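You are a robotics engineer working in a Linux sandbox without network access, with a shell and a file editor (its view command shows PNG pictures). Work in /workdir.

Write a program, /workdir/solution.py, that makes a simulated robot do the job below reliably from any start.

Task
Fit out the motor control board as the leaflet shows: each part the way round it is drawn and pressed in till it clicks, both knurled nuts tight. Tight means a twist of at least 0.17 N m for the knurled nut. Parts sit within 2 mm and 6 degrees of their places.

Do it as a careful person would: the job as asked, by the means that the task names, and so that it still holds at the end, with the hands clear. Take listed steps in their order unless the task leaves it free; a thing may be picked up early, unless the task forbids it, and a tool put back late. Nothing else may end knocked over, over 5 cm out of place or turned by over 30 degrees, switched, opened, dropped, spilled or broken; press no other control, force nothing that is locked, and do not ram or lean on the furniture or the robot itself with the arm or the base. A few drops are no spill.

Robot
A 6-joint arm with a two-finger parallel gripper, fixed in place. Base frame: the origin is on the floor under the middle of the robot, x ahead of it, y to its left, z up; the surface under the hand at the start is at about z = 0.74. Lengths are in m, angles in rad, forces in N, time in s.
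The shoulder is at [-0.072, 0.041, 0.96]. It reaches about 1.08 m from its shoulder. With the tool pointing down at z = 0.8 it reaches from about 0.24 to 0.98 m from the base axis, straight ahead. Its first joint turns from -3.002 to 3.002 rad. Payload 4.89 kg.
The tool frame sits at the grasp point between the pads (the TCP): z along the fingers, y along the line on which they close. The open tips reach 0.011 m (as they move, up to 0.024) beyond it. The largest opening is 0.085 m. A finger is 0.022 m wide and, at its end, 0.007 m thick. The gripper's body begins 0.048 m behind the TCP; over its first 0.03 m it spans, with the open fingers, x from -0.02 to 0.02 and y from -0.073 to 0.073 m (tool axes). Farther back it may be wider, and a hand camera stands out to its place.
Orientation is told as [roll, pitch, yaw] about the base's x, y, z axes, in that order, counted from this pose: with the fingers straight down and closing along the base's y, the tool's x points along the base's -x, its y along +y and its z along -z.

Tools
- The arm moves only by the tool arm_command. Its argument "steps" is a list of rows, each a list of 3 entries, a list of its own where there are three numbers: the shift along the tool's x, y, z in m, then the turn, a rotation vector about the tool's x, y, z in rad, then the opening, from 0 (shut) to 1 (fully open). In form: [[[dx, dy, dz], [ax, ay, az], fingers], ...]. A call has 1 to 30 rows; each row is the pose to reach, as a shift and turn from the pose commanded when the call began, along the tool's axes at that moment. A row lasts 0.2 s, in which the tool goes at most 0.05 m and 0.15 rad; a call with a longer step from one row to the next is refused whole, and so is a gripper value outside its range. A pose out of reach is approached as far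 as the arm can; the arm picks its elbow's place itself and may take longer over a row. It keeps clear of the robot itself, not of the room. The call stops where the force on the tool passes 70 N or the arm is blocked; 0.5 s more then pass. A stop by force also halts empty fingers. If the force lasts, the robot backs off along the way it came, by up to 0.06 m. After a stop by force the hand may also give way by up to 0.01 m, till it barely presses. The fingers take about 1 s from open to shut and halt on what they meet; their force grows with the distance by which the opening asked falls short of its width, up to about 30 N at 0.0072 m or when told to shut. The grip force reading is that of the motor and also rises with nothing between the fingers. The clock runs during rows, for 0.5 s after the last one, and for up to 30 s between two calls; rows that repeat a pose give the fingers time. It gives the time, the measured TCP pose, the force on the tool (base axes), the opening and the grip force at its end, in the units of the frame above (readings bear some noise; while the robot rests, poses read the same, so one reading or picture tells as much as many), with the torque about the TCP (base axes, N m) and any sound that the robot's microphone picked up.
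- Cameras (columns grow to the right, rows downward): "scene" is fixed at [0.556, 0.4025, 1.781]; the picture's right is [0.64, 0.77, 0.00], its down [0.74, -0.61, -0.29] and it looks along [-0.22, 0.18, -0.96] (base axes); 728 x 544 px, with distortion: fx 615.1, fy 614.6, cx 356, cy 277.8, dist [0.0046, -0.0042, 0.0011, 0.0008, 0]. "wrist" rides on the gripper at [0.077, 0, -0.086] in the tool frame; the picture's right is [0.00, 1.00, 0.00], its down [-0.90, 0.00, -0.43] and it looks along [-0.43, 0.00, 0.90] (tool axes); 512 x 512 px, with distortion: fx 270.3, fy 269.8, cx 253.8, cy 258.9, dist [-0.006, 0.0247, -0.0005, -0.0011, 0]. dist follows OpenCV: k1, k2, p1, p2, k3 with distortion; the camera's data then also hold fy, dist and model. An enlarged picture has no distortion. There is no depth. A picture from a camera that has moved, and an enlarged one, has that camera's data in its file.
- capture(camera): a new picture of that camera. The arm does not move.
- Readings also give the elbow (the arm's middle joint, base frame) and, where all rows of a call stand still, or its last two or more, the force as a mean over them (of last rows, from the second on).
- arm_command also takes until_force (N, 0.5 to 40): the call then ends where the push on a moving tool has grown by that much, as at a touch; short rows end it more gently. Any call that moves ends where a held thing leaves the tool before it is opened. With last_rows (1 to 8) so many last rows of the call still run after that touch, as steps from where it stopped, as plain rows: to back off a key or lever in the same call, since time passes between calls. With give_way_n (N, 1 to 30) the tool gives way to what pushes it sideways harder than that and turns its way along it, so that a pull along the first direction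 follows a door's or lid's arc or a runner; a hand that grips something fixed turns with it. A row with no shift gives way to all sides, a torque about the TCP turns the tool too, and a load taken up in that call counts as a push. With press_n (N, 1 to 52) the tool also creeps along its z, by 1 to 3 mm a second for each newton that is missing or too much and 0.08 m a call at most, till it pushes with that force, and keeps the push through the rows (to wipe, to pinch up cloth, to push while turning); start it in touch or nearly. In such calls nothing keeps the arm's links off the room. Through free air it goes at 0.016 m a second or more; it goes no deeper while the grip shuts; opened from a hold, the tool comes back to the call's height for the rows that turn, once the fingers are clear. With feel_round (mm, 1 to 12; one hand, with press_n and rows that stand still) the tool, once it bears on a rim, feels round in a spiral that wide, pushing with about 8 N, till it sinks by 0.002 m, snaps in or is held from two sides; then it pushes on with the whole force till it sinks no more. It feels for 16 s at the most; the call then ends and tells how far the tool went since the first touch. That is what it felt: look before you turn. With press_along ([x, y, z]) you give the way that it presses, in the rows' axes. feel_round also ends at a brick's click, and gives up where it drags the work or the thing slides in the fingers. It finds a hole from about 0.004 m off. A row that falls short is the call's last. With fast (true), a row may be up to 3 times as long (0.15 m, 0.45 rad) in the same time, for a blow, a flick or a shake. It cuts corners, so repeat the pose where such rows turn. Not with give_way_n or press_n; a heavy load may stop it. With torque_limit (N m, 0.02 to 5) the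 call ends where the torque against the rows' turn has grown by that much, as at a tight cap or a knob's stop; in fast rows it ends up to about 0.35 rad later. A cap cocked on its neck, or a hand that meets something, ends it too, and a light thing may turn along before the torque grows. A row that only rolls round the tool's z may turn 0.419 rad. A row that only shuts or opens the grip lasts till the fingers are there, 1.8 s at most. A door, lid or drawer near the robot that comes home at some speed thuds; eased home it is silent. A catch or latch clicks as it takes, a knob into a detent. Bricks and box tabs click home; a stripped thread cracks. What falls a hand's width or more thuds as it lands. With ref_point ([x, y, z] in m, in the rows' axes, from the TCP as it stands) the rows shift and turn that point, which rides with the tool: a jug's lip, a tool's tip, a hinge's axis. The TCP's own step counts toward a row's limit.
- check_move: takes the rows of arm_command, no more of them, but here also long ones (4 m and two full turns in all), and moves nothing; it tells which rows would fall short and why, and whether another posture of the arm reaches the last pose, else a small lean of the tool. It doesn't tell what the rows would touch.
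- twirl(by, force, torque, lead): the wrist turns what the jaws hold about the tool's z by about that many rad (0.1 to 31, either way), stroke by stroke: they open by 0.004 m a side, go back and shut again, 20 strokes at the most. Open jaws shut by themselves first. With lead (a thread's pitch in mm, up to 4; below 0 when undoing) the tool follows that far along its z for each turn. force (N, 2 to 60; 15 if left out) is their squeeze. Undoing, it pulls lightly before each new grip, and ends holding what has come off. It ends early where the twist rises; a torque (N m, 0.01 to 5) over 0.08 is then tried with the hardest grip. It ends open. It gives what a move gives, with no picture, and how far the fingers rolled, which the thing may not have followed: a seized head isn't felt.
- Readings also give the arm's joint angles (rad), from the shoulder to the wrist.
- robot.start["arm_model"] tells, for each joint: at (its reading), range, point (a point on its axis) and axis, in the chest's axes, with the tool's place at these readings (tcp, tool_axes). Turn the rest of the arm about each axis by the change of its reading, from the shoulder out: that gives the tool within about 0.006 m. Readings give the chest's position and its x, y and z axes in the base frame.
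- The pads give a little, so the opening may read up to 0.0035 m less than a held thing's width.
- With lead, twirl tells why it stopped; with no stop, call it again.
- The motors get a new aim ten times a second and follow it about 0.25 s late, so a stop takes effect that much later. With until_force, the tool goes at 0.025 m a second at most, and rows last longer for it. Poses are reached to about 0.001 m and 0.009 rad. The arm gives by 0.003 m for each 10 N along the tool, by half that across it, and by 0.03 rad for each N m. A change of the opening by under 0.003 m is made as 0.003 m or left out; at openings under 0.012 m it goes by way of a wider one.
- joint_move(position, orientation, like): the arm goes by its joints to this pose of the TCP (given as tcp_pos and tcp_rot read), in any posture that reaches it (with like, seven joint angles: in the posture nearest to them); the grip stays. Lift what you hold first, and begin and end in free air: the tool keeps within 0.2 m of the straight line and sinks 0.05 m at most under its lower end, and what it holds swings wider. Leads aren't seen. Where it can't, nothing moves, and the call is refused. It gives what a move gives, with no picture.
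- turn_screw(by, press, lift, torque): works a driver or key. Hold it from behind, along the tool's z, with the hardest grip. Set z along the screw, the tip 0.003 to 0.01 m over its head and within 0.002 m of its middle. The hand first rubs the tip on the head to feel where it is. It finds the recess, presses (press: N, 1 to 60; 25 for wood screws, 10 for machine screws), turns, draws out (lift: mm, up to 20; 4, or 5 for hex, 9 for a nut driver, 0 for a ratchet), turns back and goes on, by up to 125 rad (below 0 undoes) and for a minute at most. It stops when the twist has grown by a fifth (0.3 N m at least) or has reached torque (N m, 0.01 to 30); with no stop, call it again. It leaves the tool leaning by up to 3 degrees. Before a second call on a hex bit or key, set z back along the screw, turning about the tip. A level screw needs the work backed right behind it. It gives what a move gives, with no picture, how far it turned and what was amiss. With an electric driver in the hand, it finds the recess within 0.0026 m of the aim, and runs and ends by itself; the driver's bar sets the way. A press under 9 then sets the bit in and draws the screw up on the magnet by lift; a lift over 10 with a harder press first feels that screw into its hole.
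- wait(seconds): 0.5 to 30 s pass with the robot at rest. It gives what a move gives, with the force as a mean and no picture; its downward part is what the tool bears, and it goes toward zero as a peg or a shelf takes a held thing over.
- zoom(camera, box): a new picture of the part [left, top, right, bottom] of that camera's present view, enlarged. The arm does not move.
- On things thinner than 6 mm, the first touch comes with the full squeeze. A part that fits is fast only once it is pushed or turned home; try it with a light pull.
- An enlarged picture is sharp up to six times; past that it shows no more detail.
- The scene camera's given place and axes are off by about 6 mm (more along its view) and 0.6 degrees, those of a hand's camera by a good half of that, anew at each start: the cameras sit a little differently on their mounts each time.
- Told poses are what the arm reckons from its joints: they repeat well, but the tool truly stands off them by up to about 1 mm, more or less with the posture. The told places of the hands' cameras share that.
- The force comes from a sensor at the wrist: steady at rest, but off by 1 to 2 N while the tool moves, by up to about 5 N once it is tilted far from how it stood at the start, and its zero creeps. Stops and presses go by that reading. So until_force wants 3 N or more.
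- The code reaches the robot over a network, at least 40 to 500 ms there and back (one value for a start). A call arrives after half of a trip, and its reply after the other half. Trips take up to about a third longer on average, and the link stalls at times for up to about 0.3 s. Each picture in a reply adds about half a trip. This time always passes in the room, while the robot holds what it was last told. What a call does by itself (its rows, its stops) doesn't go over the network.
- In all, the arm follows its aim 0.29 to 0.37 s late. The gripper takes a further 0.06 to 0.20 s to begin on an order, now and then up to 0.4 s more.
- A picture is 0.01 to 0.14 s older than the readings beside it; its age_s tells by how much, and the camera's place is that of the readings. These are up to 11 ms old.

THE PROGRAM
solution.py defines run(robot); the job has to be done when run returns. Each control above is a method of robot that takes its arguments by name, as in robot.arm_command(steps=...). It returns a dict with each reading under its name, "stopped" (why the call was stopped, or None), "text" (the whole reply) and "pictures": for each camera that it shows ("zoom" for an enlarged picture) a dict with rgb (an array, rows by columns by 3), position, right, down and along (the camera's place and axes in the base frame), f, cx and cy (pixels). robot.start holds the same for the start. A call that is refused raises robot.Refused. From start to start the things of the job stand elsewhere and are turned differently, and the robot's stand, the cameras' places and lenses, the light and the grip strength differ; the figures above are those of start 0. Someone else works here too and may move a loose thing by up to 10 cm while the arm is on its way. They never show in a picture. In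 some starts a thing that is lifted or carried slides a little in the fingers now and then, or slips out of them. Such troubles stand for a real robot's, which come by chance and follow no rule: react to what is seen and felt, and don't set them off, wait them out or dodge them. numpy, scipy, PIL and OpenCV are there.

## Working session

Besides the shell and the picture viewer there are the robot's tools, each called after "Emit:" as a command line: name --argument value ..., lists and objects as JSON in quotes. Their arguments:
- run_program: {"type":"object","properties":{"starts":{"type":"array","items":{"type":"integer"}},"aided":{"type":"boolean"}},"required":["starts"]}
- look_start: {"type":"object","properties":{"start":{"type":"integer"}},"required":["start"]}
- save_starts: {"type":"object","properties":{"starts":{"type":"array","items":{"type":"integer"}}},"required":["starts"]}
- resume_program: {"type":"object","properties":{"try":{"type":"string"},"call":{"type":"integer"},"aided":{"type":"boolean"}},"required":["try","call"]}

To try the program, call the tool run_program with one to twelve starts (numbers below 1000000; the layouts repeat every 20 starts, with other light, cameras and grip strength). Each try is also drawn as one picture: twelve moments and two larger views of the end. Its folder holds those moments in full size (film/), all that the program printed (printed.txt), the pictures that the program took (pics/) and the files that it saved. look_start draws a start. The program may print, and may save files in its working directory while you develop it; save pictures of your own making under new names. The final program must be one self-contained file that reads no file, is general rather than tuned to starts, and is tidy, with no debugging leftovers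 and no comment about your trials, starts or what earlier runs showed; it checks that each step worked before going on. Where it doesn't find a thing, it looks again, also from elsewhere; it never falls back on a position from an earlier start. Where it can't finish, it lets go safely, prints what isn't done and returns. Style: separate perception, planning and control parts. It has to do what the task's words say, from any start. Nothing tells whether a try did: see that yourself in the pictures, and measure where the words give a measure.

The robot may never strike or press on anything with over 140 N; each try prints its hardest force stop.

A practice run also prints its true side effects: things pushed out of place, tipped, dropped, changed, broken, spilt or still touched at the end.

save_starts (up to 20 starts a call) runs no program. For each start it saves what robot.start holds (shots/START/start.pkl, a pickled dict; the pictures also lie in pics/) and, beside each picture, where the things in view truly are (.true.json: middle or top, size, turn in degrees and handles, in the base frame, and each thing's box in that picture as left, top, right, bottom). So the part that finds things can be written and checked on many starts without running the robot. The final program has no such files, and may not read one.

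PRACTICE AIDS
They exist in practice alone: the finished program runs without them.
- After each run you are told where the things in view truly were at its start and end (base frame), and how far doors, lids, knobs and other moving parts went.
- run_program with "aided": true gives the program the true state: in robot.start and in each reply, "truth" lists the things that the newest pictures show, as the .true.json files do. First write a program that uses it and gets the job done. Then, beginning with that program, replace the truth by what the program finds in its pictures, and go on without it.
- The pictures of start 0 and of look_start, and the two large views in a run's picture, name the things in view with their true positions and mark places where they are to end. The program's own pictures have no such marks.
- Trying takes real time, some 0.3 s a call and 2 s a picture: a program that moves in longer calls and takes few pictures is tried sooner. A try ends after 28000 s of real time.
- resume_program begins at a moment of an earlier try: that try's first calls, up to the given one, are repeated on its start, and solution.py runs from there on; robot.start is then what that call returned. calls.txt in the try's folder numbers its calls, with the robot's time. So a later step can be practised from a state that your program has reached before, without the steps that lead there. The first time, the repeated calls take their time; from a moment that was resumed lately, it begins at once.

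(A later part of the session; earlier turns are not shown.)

```bash
cd /workdir/dev; cat p0_head.py p1_shapes.py p2_models.py
```

```text
"""Fit out the motor control board as its leaflet shows.

The file has five parts: geometry helpers, shape models, perception, planning and control.
Lengths are in metres, except in the model tables, which are in millimetres.
"""
import itertools
from contextlib import suppress
from dataclasses import dataclass, field
from functools import cache, cached_property

import cv2
import numpy as np
from scipy import ndimage
from scipy.optimize import least_squares
from scipy.spatial.transform import Rotation

MM = 1e-3
DEG = np.pi / 180
EX, EY, EZ = np.eye(3)
DOWN = np.diag([-1.0, 1.0, -1.0])
TABLE_HEIGHT = 0.74


# ======================================================================================
# Geometry helpers. A pose is a 4 x 4 matrix.
# ======================================================================================

def unit(v):
    v = np.asarray(v, float)
    return v / np.maximum(np.linalg.norm(v, axis=-1, keepdims=True), 1e-12)


def rot(vector):
    return cv2.Rodrigues(np.asarray(vector, float).reshape(3, 1))[0]


def rotvec(R):
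    return Rotation.from_matrix(R).as_rotvec()


def pose(R=None, p=(0, 0, 0)):
    T = np.eye(4)
    if R is not None:
        T[:3, :3] = R
    T[:3, 3] = p
    return T


def inv(T):
    return pose(T[:3, :3].T, -T[:3, :3].T @ T[:3, 3])


def apply(T, points):
    return np.asarray(points) @ T[:3, :3].T + T[:3, 3]


def shifted(T, by):
    return pose(T[:3, :3], T[:3, 3] + by)


def flat_pose(p, yaw):
    return pose(rot(EZ * yaw), p)


def yaw_of(T):
    return np.arctan2(T[1, 0], T[0, 0])


def angle_between(A, B):
    return np.arccos(np.clip((np.sum(A[:3, :3] * B[:3, :3]) - 1) / 2, -1, 1))


def distance_between(A, B):
    return np.linalg.norm(A[:3, 3] - B[:3, 3])


def turn_onto(a, b):
    """The smallest rotation that takes direction a onto direction b."""
    axis = np.cross(a, b)
    if np.linalg.norm(axis) < 1e-9:
        axis = np.cross(a, EX if abs(a[0]) < 0.9 else EY)
    return rot(unit(axis) * np.arccos(np.clip(unit(a) @ unit(b), -1, 1)))


# ======================================================================================
# Shape models. Every shape is a list of flat four-cornered faces with a material each.
# ======================================================================================

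(WOOD, MAT, WHITE, BLACK, GREEN, ORANGE, PURPLE, BLUE, NAVY, RED, YELLOW, GOLD, METAL,
 PCB, CLOTH, PAD, SKY, CARD, SILVER, MIRROR) = range(20)


@dataclass
class Solid:
    faces: list
    bounds: np.ndarray = None


def prism(outline, z0, z1, material, bevel=0.0, taper=0.0):
    """A convex outline (anticlockwise) drawn out from z0 to z1; taper draws its foot in."""
    outline = np.asarray(outline, float)
    n = len(outline)
    top = np.c_[outline, np.full(n, z1)]
    foot = np.c_[outline - taper * np.sign(outline - outline.mean(0)), np.full(n, z0)]
    quads = [(foot[i], foot[(i + 1) % n], top[(i + 1) % n], top[i]) for i in range(n)]
    for i in range(n // 2 - 1):
        strip = [i, i + 1, n - 2 - i, n - 1 - i]
        quads += [top[strip], foot[strip[::-1]]]
    return Solid([(np.array(q), material, bevel) for q in quads], np.array([[*outline.min(0), z0], top.max(0)]))


def rectangle(x, y, lx, ly):
    return np.array([x, y]) + np.array([[-1, -1], [1, -1], [1, 1], [-1, 1]]) * [lx / 2, ly / 2]


def rounded(x, y, lx, ly, radius, steps=3):
    turns = [np.linspace(k + 2, k + 3, steps + 1) * np.pi / 2 for k in range(4)]
    centres = rectangle(x, y, lx - 2 * radius, ly - 2 * radius)
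    return np.vstack([c + radius * np.c_[np.cos(a), np.sin(a)] for c, a in zip(centres, turns)])


def circle(x, y, diameter, n=16):
    a = np.arange(n) * 2 * np.pi / n
    return np.c_[x + diameter / 2 * np.cos(a), y + diameter / 2 * np.sin(a)]


def block(x, y, lx, ly, z0, z1, material, bevel=0.0, taper=0.0):
    return prism(rectangle(x, y, lx, ly), z0, z1, material, bevel, taper)


def decal(outline, z, material):
    """A flat patch of colour on a face that looks up."""
    faces = prism(outline, z, z + 0.06, material).faces
    return Solid(faces[len(outline)::2])


def tube(outer, inner, z0, z1, material, chamfer=None, lining=None):
    """A wall between two outlines with as many corners; chamfer is (the mouth's outline, depth)."""
    mouth, depth = chamfer or (inner, 0.0)
    rings = [(outer, z0), (outer, z1), (mouth, z1), (inner, z1 - depth), (inner, z0), (outer, z0)]
    rings = [np.c_[o, np.full(len(o), z)] for o, z in rings]
    faces = []
    for k, (a, b) in enumerate(zip(rings, rings[1:])):
        if k != 2 or chamfer:
            kind = lining if k == 3 and lining is not None else material
            faces += [(np.array([a[i - 1], a[i], b[i], b[i - 1]]), kind, 0.0) for i in range(len(a))]
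    return Solid(faces, np.array([rings[0].min(0), rings[1].max(0)]))


def socket(x, y, lx, ly, z0, z1, material, wall=1.8, rim=0.8):
    slot = rectangle(x, y, lx - 2 * wall, ly - 2 * wall)
    mouth = rectangle(x, y, lx - 2 * rim, ly - 2 * rim)
    return tube(rectangle(x, y, lx, ly), slot, z0, z1, material, (mouth, 1.5))


class Shape:
    """The faces of some solids as arrays, in metres."""

    def __init__(self, solids):
        faces = [face for solid in solids for face in solid.faces]
        self.quads = np.array([face[0] for face in faces]) * MM
        self.material = np.array([face[1] for face in faces])
        self.bevel = np.array([face[2] for face in faces]) * MM
        q = self.quads
        self.normal = unit(np.cross(q[:, 2] - q[:, 0], q[:, 3] - q[:, 1]))
        self.boxes = np.reshape([s.bounds for s in solids if s.bounds is not None], (-1, 2, 3)) * MM
        self.corners = np.unique(q.reshape(-1, 3), axis=0)
        self.low, self.high = self.corners.min(0), self.corners.max(0)
        self.middle = (self.low + self.high) / 2
        self.radius = np.linalg.norm(self.corners - self.middle, axis=1).max()
        self.area = np.mean((self.high - self.low) * np.roll(self.high - self.low, 1))


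def unbounded(solid):
    return Solid(solid.faces)


def unseen(solid):
    return Solid([], solid.bounds)


def pin_row(count, span, y):
    pins = [unbounded(block(x, y, 0.64, 0.64, -6, 0, GOLD)) for x in np.linspace(-span / 2, span / 2, count)]
    return pins + [unseen(block(0, y, span + 0.64, 0.64, -6, 0, GOLD))]


def plug_in_card(count, rows, length, width, colour, sink_colour):
    """Two pin headers under a small circuit board that carries a heat sink."""
    solids = [block(0, 0, length, width, 2.5, 4.1, colour, 0.2), unseen(block(1.5, 0, 12, 12, 4.1, 15.9, sink_colour)),
              unbounded(block(1.5, 0, 12, 12, 4.1, 6.9, sink_colour))]
    solids += [unbounded(block(1.5, (i - 2) * 2.68, 12, 1.28, 6.9, 15.9, sink_colour)) for i in range(5)]
    for y in (-rows / 2, rows / 2):
        solids += [block(0, y, length, 2.5, 0, 2.5, BLACK)] + pin_row(count, length - 2.4, y)
    return solids


def driver_solids():
    return plug_in_card(8, 12.7, 20.25, 15.25, PURPLE, BLUE) + [block(-7.6, 0, 4.8, 8, 4.1, 8.45, WHITE, 0.4)]


def processor_solids():
    return plug_in_card(17, 15.2, 43.75, 17.9, NAVY, METAL) + [
        block(-17.9, 0, 9.7, 8.4, 4.1, 7.8, METAL, 0.7), block(15.4, 0, 4.9, 4.9, 4.1, 5.9, BLACK)]


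def terminal_solids():
    solids = [block(0, 0, 21, 12.9, 0, 15, GREEN, 0.5), block(0, 4.26, 20.9, 4.35, 15, 19, ORANGE, 0.5),
              block(0, 0, 18, 6.4, -5.75, 0, GREEN), block(0, 0, 18, 6.4, -7, -5.75, GREEN, taper=0.7)]
    return solids + [decal(circle((i - 1.5) * 5, -1.9, 3.5, 8), 15, METAL) for i in range(4)]


def radio_solids():
    return pin_row(8, 17.8, 0) + [block(0, 0, 21.9, 2.4, 0, 3, BLACK), block(0, 1.93, 21.9, 1.62, 3, 29.9, RED, 0.2),
                                  block(0, -0.7, 16, 3.64, 5.8, 21.9, METAL, 0.4)]


def relay_solids():
    blades = [block(x, y, 6.2, 0.8, -7.4, 0, GOLD) for x in (-5, 5) for y in (-8, 8)]
    return blades + [block(0, 0, 25.9, 25.8, 0, 23.8, BLACK, 0.8), decal(rectangle(0, -8.5, 22.3, 5.2), 23.8, WHITE)]


def fuse_solids(colour):
    blades = [block(x, 0, 5.3, 0.7, -6.5, 0, METAL) for x in (-4.6, 4.6)]
    return blades + [block(0, 0, 18.9, 4.5, 0, 11, colour, 0.4), block(0, 0, 18.9, 5.6, 11, 13, colour, 0.4)]


def bridge_solids():
    solids = [prism(rounded(0, 0, 41.4, 41.4, 3), 0, 4, ORANGE), prism(rounded(0, 0, 40.2, 40.2, 2.8), 4, 16, BLACK)]
    around = (np.arange(16) + 8.5) * np.pi / 8
    for side in (-1, 1):
        end = rounded(side * 70, 0, 16, 18, 7)
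        inboard = side * end[:, 0] < 70
        end[inboard] = rounded(side * 70, 0, 16, 18, 0.05)[inboard]
        hole = np.c_[side * 70 + 3.6 * np.cos(around), 3.6 * np.sin(around)]
        solids += [block(side * 41.35, 0, 41.3, 18, 0, 4, ORANGE), tube(end, hole, 0, 4, ORANGE)]
    return solids


def nut_solids():
    solids = [tube(circle(0, 0, d, 24), circle(0, 0, 7.5, 24), *z, MIRROR) for d, z in ((24.1, (4, 14)), (13.4, (0, 4)))]
    return [Solid([(q, m if np.ptp(q[:, 2]) else SILVER, bevel) for q, m, bevel in s.faces], s.bounds) for s in solids]


PCB_TOP, SOCKET_HEIGHT, MAT_TOP = 14.0, 8.7, 8.0
SEAT, SHOULDER, POST_TOP = PCB_TOP + SOCKET_HEIGHT, PCB_TOP + 32.2, PCB_TOP + 50
COLUMNS = (-68, -36, -4, 28)
POSTS = ((-90, 6), (50, 6))
FUSE_PADS = ((YELLOW, -8), (SKY, 19), (RED, 46))
FUSE_HOLDERS, RADIO_HOLDER = ((-79.5, -68), (-22, -68), (35.5, -68)), (55, 67)


def sockets(x, y, length, width, rows, z, material, turned=False):
    """One socket, or two that lie the given distance apart."""
    places = [(x + d, y, width, length) if turned else (x, y + d, length, width) for d in {-rows / 2, rows / 2}]
    return [socket(*place, z, z + SOCKET_HEIGHT, material, 1.86, 0.86) for place in places]


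def board_solids():
    z = PCB_TOP
    solids = [prism(rounded(0, 0, 210, 140, 7), 0, 8, BLACK), block(0, 0, 196, 124, z - 1.6, z, PCB)]
    solids += sockets(-56, -38, 46.7, 5.1, 15.2, z, BLACK) + sockets(8, -38, 23.1, 5.1, 0, z, BLACK)
    solids += sockets(72, -41, 20.45, 5.1, 16, z, BLACK)
    marks = [(-84, -38, 3.7, 8.1, WHITE), (8, -46, 16.2, 4.2, WHITE), (72, -58.5, 24.2, 4.2, WHITE)]
    for x in COLUMNS:
        solids += sockets(x, 6, 23.1, 5.1, 12.7, z, BLACK) + sockets(x, 44, 22.3, 10.7, 0, z, GREEN)
        marks += [(x - 14.7, 6, 3.7, 8.1, WHITE), (x, 53.5, 21.1, 3, ORANGE)]
    for colour, y in FUSE_PADS:
        solids += sockets(78, y, 18.6, 5.1, 0, z, BLACK)
        marks.append((78, y, 26.1, 14.2, colour))
    solids += [decal(rectangle(*mark[:4]), z, mark[4]) for mark in marks]
    for post in POSTS:
        solids += [prism(circle(*post, 9, 12), z, SHOULDER, GOLD), prism(circle(*post, 6, 12), SHOULDER, POST_TOP, METAL)]
    solids += [prism(circle(x, y, 4.7, 8), z, z + 1, METAL) for x in (-93, 93) for y in (-57, 57)]
    return solids + [prism(circle(x, -54, 8, 12), z, z + 10.6, BLACK) for x in (28, 40)]


def mat_solids():
    return [block(0, 0, 240, 220, 0, MAT_TOP, MAT), decal(rectangle(0, -103, 90, 9), MAT_TOP, WHITE)]


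def left_mat_solids():
    solids = mat_solids() + sockets(-45, 68.4, 46.7, 5.1, 15.2, MAT_TOP, WHITE)
    for i in range(4):
        solids += sockets(56 * i - 84, 4.4, 22.3, 10.7, 0, MAT_TOP, WHITE, i == 2)
        solids += sockets(56 * i - 84, -62, 23.1, 5.1, 12.7, MAT_TOP, WHITE, i == 1)
    return solids + sockets(*RADIO_HOLDER, 23.1, 5.1, 0, MAT_TOP, WHITE)


def right_mat_solids():
    solids = mat_solids() + sockets(-78, -5, 20.45, 5.1, 16, MAT_TOP, WHITE, True)
    for place in FUSE_HOLDERS:
        solids += sockets(*place, 18.6, 5.1, 0, MAT_TOP, WHITE)
    return solids + [block(x, 66, 6, 24, MAT_TOP, MAT_TOP + 7, WHITE) for x in (-45, 45)]


def leaflet_solids():
    """A card folded like a tent; its front foot runs along x through the origin."""
    def at(x, up, side):
        return x, 138 + side * 138 * (1 - up), 265 * up

    xs, ups = np.linspace(-210, 210, 7), np.linspace(0, 1, 6)
    quads = [[at(a, c, -1), at(b, c, -1), at(b, d, -1), at(a, d, -1)]
             for a, b in zip(xs, xs[1:]) for c, d in zip(ups, ups[1:])]
    quads += [[at(210 * s, c, -s), at(210 * s, c, s), at(210 * s, d, s), at(210 * s, d, -s)]
              for s in (-1, 1) for c, d in zip(ups, 0.999 * ups[1:])]
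    return [Solid([(np.array(quad), CARD, 0.0) for quad in quads])]


def finger_tip(gap):
    """How far the finger tips reach beyond the TCP at this opening."""
    return np.sqrt(0.0575 ** 2 - (gap / 2 - 0.0057) ** 2) - 0.0333


@cache
def pads_shape(gap):
    """The two finger pads as they look, in the tool's frame."""
    middle = finger_tip(gap) / MM - 18.2
    outline = rounded(0, middle, 22, 37.4, 4.7)
    outline[:8] = rounded(0, middle, 22, 37.4, 0.05)[:8]
    solids = []
    for side in (-1, 1):
        for near, far, material in ((0, 1.55, BLACK), (1.55, 6.6, PAD)):
            layer = prism(outline, *sorted(side * (gap / MM / 2 + d) for d in (near, far)), material)
            solids.append(Solid([(q[:, [0, 2, 1]] * [1, -1, 1], m, bevel) for q, m, bevel in layer.faces]))
    return Shape(solids)


@dataclass
class Grip:
    """A block of a part (mm) that the jaws can squeeze along one of the part's axes, covering the least area at least."""
    axis: int
    low: tuple
    high: tuple
    cost: float = 0.0
    spin: float = 0.0
    least: float = 6.0


@dataclass(eq=False)
class Kind:
    """rests: the ways in which it can be set down, as (direction of down, turns left till upright).

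    twins: turns after which it is the same again. disguises: turns about its core after which it only
    looks much the same. lean: how far the hand may lean while fitting it. telltale: colours that give it away.
    """
    name: str
    shape: Shape
    telltale: tuple = ()
    grips: tuple = ()
    rests: tuple = (((0, 0, -1), 0),)
    twins: tuple = (np.eye(4),)
    lean: float = 25 * DEG
    core: tuple = (0, 0, 0)
    disguises: tuple = (rot(EZ * np.pi),)


def all_round(low, high, top=None):
    return Grip(0, low, high), Grip(1, low, high), Grip(2, (*low[:2], top[0]), (*high[:2], top[1]), 3)


def card_kind(name, solids, telltale, length, width):
    side = np.arctan2(width / 2 - 6, 11.8)
    grips = (Grip(1, (-4.5, -6, 4.1), (7.5, 6, 15.9)), Grip(0, (-4.5, -6, 4.1), (7.5, 6, 15.9), 0.6),
             Grip(0, (length[0], -width / 2, 1), (length[1], width / 2, 4.1), 0.3),
             Grip(1, (length[0], -width / 2, 0), (length[1], width / 2, 4.1), 0.8),
             Grip(2, (-4.5, -6, -6), (7.5, 6, 15.9), 3))
    rests = (((0, 0, -1), 0), *(((0, s * np.cos(side), np.sin(side)), 1) for s in (-1, 1)))
    return Kind(name, Shape(solids), telltale, grips, rests)


HALF_TURN = (np.eye(4), pose(rot(EZ * np.pi)))
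CUBE_TURNS = [A @ B @ C for A in (np.eye(3), rot(EZ * np.pi / 2)) for B in (np.roll(np.eye(3), k, 0) for k in range(3))
              for C in (np.eye(3), rot(EX * np.pi), rot(EY * np.pi), rot(EZ * np.pi))]
BLOCK_RESTS = (((0, 0, -1), 0), ((0, -1, 0), 1), ((0, 1, 0), 1), ((-1, 0, 0), 1), ((1, 0, 0), 1))

DRIVER = card_kind("motor driver", driver_solids(), (PURPLE, BLUE), (-10.15, 10.15), 15.3)
PROCESSOR = card_kind("processor card", processor_solids(), (NAVY,), (-22.75, 21.9), 17.9)
TERMINAL = Kind("terminal block", Shape(terminal_solids()), (GREEN,),
                all_round((-10.5, -6.5, 0), (10.5, 6.5, 15), (-7, 19)), BLOCK_RESTS, core=EZ * 7.5 * MM, disguises=CUBE_TURNS[1:4])
RELAY = Kind("relay", Shape(relay_solids()), (BLACK,), all_round((-13, -13, 0), (13, 13, 24), (-7.5, 24)), BLOCK_RESTS,
             core=EZ * 11.9 * MM, disguises=CUBE_TURNS[1:])
RADIO = Kind("radio card", Shape(radio_solids()), (RED,),
             (Grip(1, (-8, -2.5, 5.8), (8, 2.7, 22)), Grip(0, (-11, 1, 3), (11, 2.7, 30), 1),
              Grip(0, (-11, -1.2, 0), (11, 1.2, 3), 2), Grip(0, (-8, -2.5, 5.8), (8, 1.1, 22), 2, least=2)),
             (((0, -1, -0.15), 1), ((0, 1, 0), 1)), lean=60 * DEG)
FUSES = [Kind(f"{name} fuse", Shape(fuse_solids(colour)), (colour,),
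              (Grip(0, (-9.45, -2.3, 0), (9.45, 2.3, 13)), Grip(1, (-9.45, -2.85, 7), (9.45, 2.85, 13), 0.3),
               Grip(1, (-7.2, -0.35, -6.5), (7.2, 0.35, 0), 2), Grip(2, (-7.2, -0.6, -6.5), (7.2, 0.6, 13), 3)),
              (((0, -1, -0.05), 1), ((0, 1, -0.05), 1)), HALF_TURN, 60 * DEG,
              EZ * 6.5 * MM, (rot(EX * np.pi),))
         for name, (colour, _) in zip(("yellow", "blue", "red"), FUSE_PADS)]
BRIDGE = Kind("fan bridge", Shape(bridge_solids()), (ORANGE, BLACK),
              (Grip(1, (-17, -20, 4), (17, 20, 16)), Grip(0, (-20, -17, 4), (20, 17, 16), 0.5)),
              BLOCK_RESTS[:3], HALF_TURN, disguises=())
NUT = Kind("knurled nut", Shape(nut_solids()), (SILVER,),
           tuple(Grip(1, (-3, -12, 4), (3, 12, 14), spin=a * DEG) for a in range(0, 180, 30)),
           (BLOCK_RESTS[0], *BLOCK_RESTS[3:]), tuple(pose(rot(EZ * a * DEG)) for a in range(0, 360, 45)), lean=1 * DEG,
           core=EZ * 9 * MM, disguises=(rot(EX * np.pi),))
BOARD = Kind("board", Shape(board_solids()), (PCB, BLACK))
MATS = [Kind(f"{side} mat", Shape(solids), (MAT,), disguises=[rot(EZ * k * np.pi / 2) for k in (1, 2, 3)])
        for side, solids in (("left", left_mat_solids()), ("right", right_mat_solids()))]
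LEAFLET = Kind("leaflet", Shape(leaflet_solids()), disguises=())
LEAFLET_FOOT = Shape([decal(rectangle(0, 0, 520, 56), 0, WOOD), decal(rectangle(0, 20, 420, 40), 1, CARD)])

# The leaflet's steps in their order: each part with its place on the board. The models above
# are built the way round in which the leaflet draws them.
STEPS = [[(kind, pose(p=np.array(place) * MM)) for kind, place in step] for step in (
    [(DRIVER, (x, 6, SEAT)) for x in COLUMNS],
    [(TERMINAL, (x, 44, SEAT)) for x in COLUMNS],
    [(RADIO, (8, -38, SEAT)), (PROCESSOR, (-56, -38, SEAT))],
    [(kind, (78, y, SEAT)) for kind, (_, y) in zip(FUSES, FUSE_PADS)] + [(RELAY, (72, -41, SEAT))],
    [(BRIDGE, (-20, 6, SHOULDER))],
    [(NUT, (*post, SHOULDER + 4)) for post in POSTS])]
PLACES = [place for step in STEPS for place in step]
PART_KINDS = list(dict.fromkeys(kind for kind, _ in PLACES))

# The holders in which the parts that cannot stand by themselves may be stood for a new grip.
HOLDERS = {kind: [(mat, pose(p=np.array([*place, MAT_TOP + SOCKET_HEIGHT]) * MM)) for place in places]
           for kinds, mat, places in (([RADIO], MATS[0], [RADIO_HOLDER]), (FUSES, MATS[1], FUSE_HOLDERS)) for kind in kinds}
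```

```bash
cd /workdir/dev; cat p3_colour.py p3_fit.py
```

```text
# ======================================================================================
# Perception: colours, cameras, and fitting the models to pictures.
# ======================================================================================

# How each material looks from shade to glare, once the picture is balanced on the table's wood.
PALETTE = {
    WOOD: ((95, 85, 68), (136, 121, 96), (161, 143, 114), (184, 165, 133)),
    MAT: ((62, 74, 67), (89, 105, 96), (108, 126, 116), (126, 146, 133)),
    WHITE: ((58, 60, 57), (92, 93, 88), (149, 150, 144), (175, 176, 170), (208, 209, 203)),
    BLACK: ((10, 17, 14), (16, 16, 16), (25, 25, 26), (38, 34, 29), (40, 41, 42), (60, 61, 62)),
    GREEN: ((7, 39, 15), (21, 58, 31), (42, 97, 56), (50, 120, 66), (67, 145, 86), (80, 145, 95)),
    ORANGE: ((96, 55, 27), (152, 83, 30), (160, 108, 72), (180, 107, 58), (198, 110, 48)),
    PURPLE: ((48, 33, 55), (59, 31, 73), (93, 46, 117), (99, 66, 117), (109, 62, 132)),
    BLUE: ((7, 21, 46), (33, 53, 76), (20, 50, 95), (35, 80, 141), (52, 112, 185), (71, 139, 212)),
    NAVY: ((19, 37, 76), (22, 33, 57), (30, 50, 100), (42, 65, 119), (63, 76, 114)),
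    RED: ((83, 35, 31), (100, 18, 16), (146, 24, 22), (163, 49, 49), (179, 86, 83)),
    YELLOW: ((99, 86, 27), (162, 137, 11), (189, 174, 91), (193, 165, 43), (200, 185, 57)),
    GOLD: ((30, 32, 14), (55, 50, 18), (80, 56, 22), (110, 88, 35), (147, 120, 55), (210, 185, 110)),
    METAL: ((40, 40, 37), (72, 78, 73), (105, 92, 80), (111, 114, 114), (150, 151, 150), (190, 192, 190),
            (240, 240, 238)),
    PCB: ((8, 42, 24), (14, 65, 39), (38, 93, 63), (48, 89, 65), (68, 100, 79), (100, 122, 105), (173, 184, 169)),
    CLOTH: ((16, 45, 45), (22, 70, 72), (40, 94, 95), (54, 102, 104)),
    PAD: ((28, 28, 27), (62, 62, 57), (86, 88, 88)),
    SKY: ((32, 73, 142), (36, 48, 79), (55, 97, 175), (87, 115, 179), (140, 155, 190)),
    CARD: ((91, 93, 90), (130, 132, 128), (168, 170, 165)),
    SILVER: ((125, 127, 130), (150, 156, 164), (175, 173, 172), (205, 205, 203), (245, 245, 243)),
    MIRROR: ((60, 72, 65), (85, 100, 92), (110, 122, 116), (92, 84, 72), (130, 120, 104), (150, 150, 150)),
}
CHROMA_BINS, LIGHT_BINS = 65, 14


def colour_cell(rgb):
    """The number of a colour's cell in a grid of red to green, blue to green and brightness."""
    r, g, b = np.moveaxis(np.log(np.maximum(rgb, 0) + 12), -1, 0)
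    i, j = (np.clip(np.arcsinh(4 * (c - g)) * 12 + 32.5, 0, CHROMA_BINS - 1).astype(np.int32) for c in (r, b))
    return (i * CHROMA_BINS + j) * LIGHT_BINS + np.clip(((r + g + b) / 3 - 2.5) * 4.4, 0, LIGHT_BINS - 1).astype(np.int32)


def colour_table():
    """For each cell and material, how likely the material is to show that colour."""
    chroma = np.sinh((np.arange(CHROMA_BINS) - 32) / 12) / 4
    light = (np.arange(LIGHT_BINS) + 0.5) / 4.4 + 2.5
    red, blue, light = (a.ravel() for a in np.meshgrid(chroma, chroma, light, indexing="ij"))
    table = np.zeros((len(red), len(PALETTE)), np.float32)
    for material, colours in PALETTE.items():
        for r, g, b in np.log(np.array(colours) + 12.0):
            level, saturation = (r + g + b) / 3, np.hypot(r - g, b - g)
            width = 0.015 + 1.5 / np.exp(level) + (0 if material in (WOOD, MAT) else 0.01 + 0.1 * saturation)
            far = ((red - r + g) ** 2 + (blue - b + g) ** 2) / width ** 2 + ((light - level) / 0.25) ** 2
            table[:, material] += (1 + far / 6) ** -4.5 / width ** 2 / len(colours)
    return table + 0.003


LIKELIHOOD = colour_table()
ANY_COLOUR = LIKELIHOOD[:, :SILVER].mean(1)
SHARE = LIKELIHOOD / (LIKELIHOOD + ANY_COLOUR[:, None])


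def material_share(colours, material):
    """From 0 to 1: how well the colours go with the material."""
    return SHARE[colour_cell(colours), material]


def balance(pictures):
    """Channel gains that give the table's wood, the commonest colour in the pictures, its usual look."""
    colours = np.concatenate([cv2.blur(rgb, (3, 3))[::3, ::3].reshape(-1, 3) for rgb in pictures]).astype(float)
    colours = colours[(colours.min(1) > 35) & (colours.max(1) < 250)]
    chroma = np.log(colours[:, ::2] / colours[:, 1:2])
    counts, reds, blues = np.histogram2d(*chroma.T, bins=40, range=((0.0, 0.32), (-0.45, -0.1)))
    i, j = np.unravel_index(ndimage.gaussian_filter(counts, 1.5).argmax(), counts.shape)
    wood = np.median(colours[np.hypot(*(chroma - [reds[i], blues[j]]).T) < 0.04], 0)
    return (np.array([164, 146, 116]) / wood).astype(np.float32)

class View:
    """A picture without distortion and the pose of the camera that took it.

    hand and known list (shape, pose) of the robot's hand and of the things that are expected in it.
    """

    def __init__(self, rgb, camera, f, cx, cy, hand=(), known=()):
        self.rgb, self.camera = rgb, camera
        self.f, self.centre = f, np.array([cx, cy], float)
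        self.eye = camera[:3, 3]
        self.size = np.array(rgb.shape[1::-1])
        self.hand, self.known = list(hand), list(known)
        self._crops = {}

    def amid(self, known):
        return View(self.rgb, self.camera, self.f, *self.centre, self.hand, known)

    def to_camera(self, points):
        return (np.asarray(points) - self.eye) @ self.camera[:3, :3]

    def project(self, points):
        c = self.to_camera(points)
        return c[..., :2] / np.maximum(c[..., 2:], 1e-3) * self.f + self.centre

    def ray(self, pixels):
        xy = (np.asarray(pixels, float) - self.centre) / self.f
        return unit(np.concatenate([xy, np.ones_like(xy[..., :1])], -1) @ self.camera[:3, :3].T)

    def on_plane(self, pixels, z):
        ray = self.ray(pixels)
        return self.eye + ray * (z - self.eye[2]) / ray[..., 2:]

    def shows(self, points, margin=0):
        uv = self.project(points)
        return np.all((uv >= margin) & (uv <= self.size - 1 - margin), -1) & (self.to_camera(points)[..., 2] > 0.02)

    def sample(self, uv):
        uv = np.asarray(uv, np.float32)
        return cv2.remap(self.rgb, uv[..., 0], uv[..., 1], cv2.INTER_LINEAR, borderMode=cv2.BORDER_REPLICATE)

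    def around(self, point, radius, pixel):
        """The part round a point, with pixels no finer than the given length there."""
        for (centre, size, fineness), crop in self._crops.items():
            if fineness == pixel and np.linalg.norm(point - centre) + radius <= size:
                return crop
        radius += 3 * MM
        scale = self.f / max(self.to_camera(point)[2], 0.02)
        middle = self.project(point)
        reach = radius * scale * np.sqrt(1 + np.minimum(((middle - self.centre) / self.f) ** 2, 2))
        low = np.clip(np.floor(middle - reach), 0, self.size - 8).astype(int)
        high = np.clip(np.ceil(middle + reach), low + 8, self.size).astype(int)
        rgb = self.rgb[low[1]:high[1], low[0]:high[0]]
        k = min(1.0, max(1 / (pixel * scale), 4 / min(rgb.shape[:2])))
        if k < 1:
            rgb = cv2.resize(rgb, None, fx=k, fy=k, interpolation=cv2.INTER_AREA)
        crop = View(rgb, self.camera, self.f * k, *((self.centre - low + 0.5) * k - 0.5), self.hand, self.known)
        self._crops[tuple(point), radius, pixel] = crop
        return crop

    @cached_property
    def backdrop(self):
        """The inverse depth and the material that are expected at each pixel; the hand counts as -1."""
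        depth = np.zeros(self.rgb.shape[:2], np.float32)
        material = np.full(depth.shape, WOOD)
        for n, (shape, T) in enumerate(self.known + self.hand):
            ids = render(shape, T, self, depth)
            material[ids >= 0] = shape.material[ids[ids >= 0]] if n < len(self.known) else -1
        return np.where(material < 0, depth, depth / (1 + 2 * MM * depth)), material

    @cached_property
    def cells(self):
        return colour_cell(self.rgb)

    @cached_property
    def background(self):
        """How likely each pixel's colour is if nothing but the backdrop is there."""
        depth, material = self.backdrop
        likely = 0.25 * ANY_COLOUR[self.cells]
        blur = np.clip(0.7 * MM * self.f * np.median(depth), 1.0, 4.0)
        for m in np.unique(material):
            near = cv2.GaussianBlur((material == m).astype(np.float32), (0, 0), blur)
            likely += 0.75 * np.minimum(3 * near, 1) * LIKELIHOOD[self.cells, m if m >= 0 else BLACK]
        return likely

    def evidence(self, material, where=...):
        """The log odds for a material against the backdrop, at all pixels or at some."""
        return np.log(0.1 + 0.9 * LIKELIHOOD[self.cells[where], material] / self.background[where]).clip(None, 3)


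def render(shape, T, view, depth=None):
    """The number of the face seen at each pixel, or -1; the inverse depths are brought up to date."""
    if depth is None:
        depth = view.backdrop[0].copy()
    ids = np.full(depth.shape, -1, np.int16)
    C = inv(view.camera) @ T
    quads = apply(C, shape.quads)
    normal = shape.normal @ C[:3, :3].T
    offset = np.sum(normal * quads[:, 0], 1)
    uv = quads[..., :2] / np.maximum(quads[..., 2:], 1e-3) * view.f + view.centre
    low = np.maximum(np.ceil(uv.min(1) - 0.5), 0).astype(int)
    high = np.minimum(np.floor(uv.max(1) + 1.5), view.size).astype(int)
    drawn = np.flatnonzero((offset < -1e-5) & np.all(high > low, 1) & (quads[..., 2].min(1) > 0.005))
    plane = (normal[drawn] / offset[drawn, None]).astype(np.float32)
    outlines = np.round((uv[drawn] - low[drawn, None]) * 16).astype(np.int32)
    xs = ((np.arange(view.size[0]) - view.centre[0]) / view.f).astype(np.float32)
    ys = ((np.arange(view.size[1]) - view.centre[1]) / view.f).astype(np.float32)[:, None]
    nearest = (1 / quads[drawn, :, 2].min(1)).astype(np.float32)
    for i, (x0, y0), (x1, y1), (a, b, c), outline, limit in zip(
            drawn, low[drawn].tolist(), high[drawn].tolist(), plane, outlines, nearest):
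        w = np.minimum(a * xs[x0:x1] + (b * ys[y0:y1] + c), limit)
        inside = cv2.fillConvexPoly(np.zeros(w.shape, np.uint8), outline, 1, 8, 4).view(bool)
        patch = depth[y0:y1, x0:x1]
        inside &= w > patch
        np.copyto(patch, w, where=inside)
        ids[y0:y1, x0:x1][inside] = i
    return ids


LINE = np.arange(-7.0, 7.5)


class Edges:
    """Points on a posed shape's visible edges, and how edge-like the picture is across each."""

    def __init__(self, shape, T, view, spacing=3.0):
        self.view = view
        self.ids = render(shape, T, view)
        self._place_points(shape, T, spacing)
        if len(self.points):
            self._read_lines()

    def _place_points(self, shape, T, spacing):
        view = self.view
        faces = np.flatnonzero(np.bincount(self.ids.ravel() + 1)[1:])
        quads = apply(T, shape.quads[faces])
        start, step = quads.reshape(-1, 3), (np.roll(quads, -1, 1) - quads).reshape(-1, 3)
        length = np.linalg.norm(view.project(start + step) - view.project(start), axis=1)
        count = np.where(length > 1.5, np.clip(np.round(length / spacing), 1, 60), 0).astype(int)
        edge = np.repeat(np.arange(len(count)), count)
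        share = (np.arange(len(edge)) - np.repeat(np.cumsum(count) - count, count) + 0.5) / count[edge]
        face, along = faces[edge // 4], unit(step[edge])
        points = start[edge] + share[:, None] * step[edge]
        uv = view.project(points)
        across = unit(view.project(points + 1e-4 * along) - uv)[:, ::-1] * [-1, 1]
        own, other = (self._at(self.ids, uv + side * 1.3 * across) for side in (-1, 1))
        alike = (other >= 0) & (shape.material[other] == shape.material[face])
        alike &= np.sum(shape.normal[other] * shape.normal[face], 1) > 0.85
        keep = (own == face) & (other != face) & ~alike & view.shows(points, 3)
        keep &= (other >= 0) | (self._at(view.backdrop[0], uv + 2.5 * across) * view.to_camera(points)[:, 2] < 1.002)

        normal = shape.normal[face] @ T[:3, :3].T
        corner = normal + np.cross(along, normal)
        sight = unit(points - view.eye)
        crease = np.sum((corner - normal) * sight, 1) < -0.1
        outward = np.where(crease[:, None], corner / np.sqrt(2), unit(np.cross(sight, along)))
        points = points + shape.bevel[face, None] * (outward - corner)

        self.points, self.across = points[keep], across[keep]
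        self.inner = shape.material[face[keep]]
        self.outer = np.where(other >= 0, shape.material[other], -1)[keep]
        self.weight = (length[edge] / count[edge] / spacing).clip(0, 1)[keep] * np.where(crease & (other >= 0), 0.5, 1)[keep]

    def _at(self, image, uv):
        x, y = np.clip(np.round(uv), 0, self.view.size - 1).astype(int).T
        return image[y, x]

    def _read_lines(self):
        self.uv = self.view.project(self.points)
        steps = np.arange(LINE[0] - 2, LINE[-1] + 2.5)
        colours = self.view.sample(self.uv[:, None] + steps[:, None] * self.across[:, None])
        change = np.linalg.norm(colours[:, 3:-1] - colours[:, 1:-3], axis=2)
        change /= colours.mean((1, 2))[:, None] + 40
        fit = 0.15 + material_share(colours[:, :-4], self.inner[:, None])
        beyond = material_share(colours[:, 4:], np.where(self.outer < 0, self.inner, self.outer)[:, None])
        fit *= 0.3 + np.where(self.outer[:, None] < 0, 1 - 0.7 * beyond, beyond)
        peak = ndimage.maximum_filter1d(change, 5, axis=1)
        self.strength = fit * (change / (peak + 1e-6)) ** 3 * peak ** 2 / (peak ** 2 + 0.14 ** 2)

    def pull(self, moved, width):
        """Where each point's edge seems to lie across its line, and how far that can be trusted."""
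        w = self.strength * np.exp(-0.5 * ((LINE - moved[:, None]) / width) ** 2)
        total = w.sum(1)
        return w @ LINE / (total + 1e-9) - moved, self.weight * total / (total + 0.25)

    def slopes(self, pivot):
        """Change of each point's place across its line with a shift and a turn about the pivot."""
        c = self.view.to_camera(self.points)
        toward = np.c_[self.across, -np.sum(self.across * c[:, :2], 1) / c[:, 2]] * (self.view.f / c[:, 2:])
        toward = toward @ self.view.camera[:3, :3].T
        return np.c_[toward, np.cross(self.points - pivot, toward)]

    def support(self):
        """The share of the edges that the picture bears out."""
        if not len(self.points):
            return 0.0
        near = self.strength[:, np.abs(LINE) <= 1].max(1)
        return float(np.sum(self.weight * np.minimum(near / 0.4, 1)) / self.weight.sum())


@dataclass
class Fit:
    T: np.ndarray
    slips: np.ndarray
    information: np.ndarray = None
    score: float = 0.0
    edges: float = 0.0
    colour: float = 0.0
    shown: float = 0.0


def refine(shape, T, views, pixels, prior=None, slack=0.3 * MM, slips=None):
    """Pulls a shape's edges onto those of the views, from coarse pixels to fine ones.

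    prior is a pose and the 6 x 6 information on shifts and turns from it. Each view may
    slip a little (slack), since the arm's told poses are not exact.
    """
    T = T.copy()
    n = 6 + 3 * len(views)
    slips = np.zeros((len(views), 3)) if slips is None else slips.copy()
    damping = np.r_[[1 / (8 * MM) ** 2] * 3, [1 / 0.4 ** 2] * 3, np.zeros(n - 6)]
    H = np.eye(n)
    for pixel in pixels:
        pivot = apply(T, shape.middle)
        lines = []
        for k, view in enumerate(views):
            edges = Edges(shape, shifted(T, slips[k]), view.around(pivot, shape.radius + 9 * pixel, pixel))
            if len(edges.points) > 4:
                J = np.zeros((len(edges.points), n))
                J[:, :6] = edges.slopes(pivot)
                J[:, 6 + 3 * k:9 + 3 * k] = J[:, :3]
                lines.append((edges, J))
        base, pull = np.zeros((n, n)), np.zeros(n)
        base[6:, 6:] = np.eye(n - 6) / slack ** 2
        pull[6:] = -slips.ravel() / slack ** 2
        if prior is not None:
            base[:6, :6] = prior[1]
            pull[:6] = prior[1] @ np.r_[apply(prior[0], shape.middle) - pivot, rotvec(prior[0][:3, :3] @ T[:3, :3].T)]
        x = np.zeros(n)
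        for width in (3.0, 3.0, 2.0, 2.0, 1.3, 1.3):
            H, g = base + np.diag(damping), pull - base @ x
            for edges, J in lines:
                offset, weight = edges.pull(J @ x, width)
                weight = weight * 60 / (60 + weight.sum()) * 2
                H += (J * weight[:, None]).T @ J
                g += J.T @ (weight * offset) * (1 + 0.8 / width ** 2)
            x += np.linalg.solve(H, g)
        turn = rot(x[3:6])
        T = pose(turn @ T[:3, :3], pivot + x[:3] + turn @ (T[:3, 3] - pivot))
        slips += x[6:].reshape(-1, 3)
    return Fit(T, slips, np.linalg.inv(np.linalg.inv(H)[:6, :6]))


def appraise(shape, fit, views, pixel):
    """Fills in how well the views bear out a fit: by its edges, by its colours, and both as a score."""
    rows = []
    for view, slip in zip(views, fit.slips):
        middle = apply(fit.T, shape.middle)
        crop = view.around(middle, shape.radius + 9 * pixel, pixel)
        edges = Edges(shape, shifted(fit.T, slip), crop)
        drawn = edges.ids >= 0
        area = (crop.to_camera(middle)[2] / crop.f) ** 2 / shape.area
        odds = crop.evidence(shape.material[edges.ids[drawn]], drawn).sum()
        rows.append((drawn.sum() * area, odds * area, edges.support() * drawn.sum() * area))
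    shown, odds, support = np.mean(rows, 0)
    fit.shown, fit.colour, fit.edges = shown, odds / (shown + 1e-3), support / (shown + 1e-3)
    fit.score = odds + 4 * fit.edges
    return fit
```

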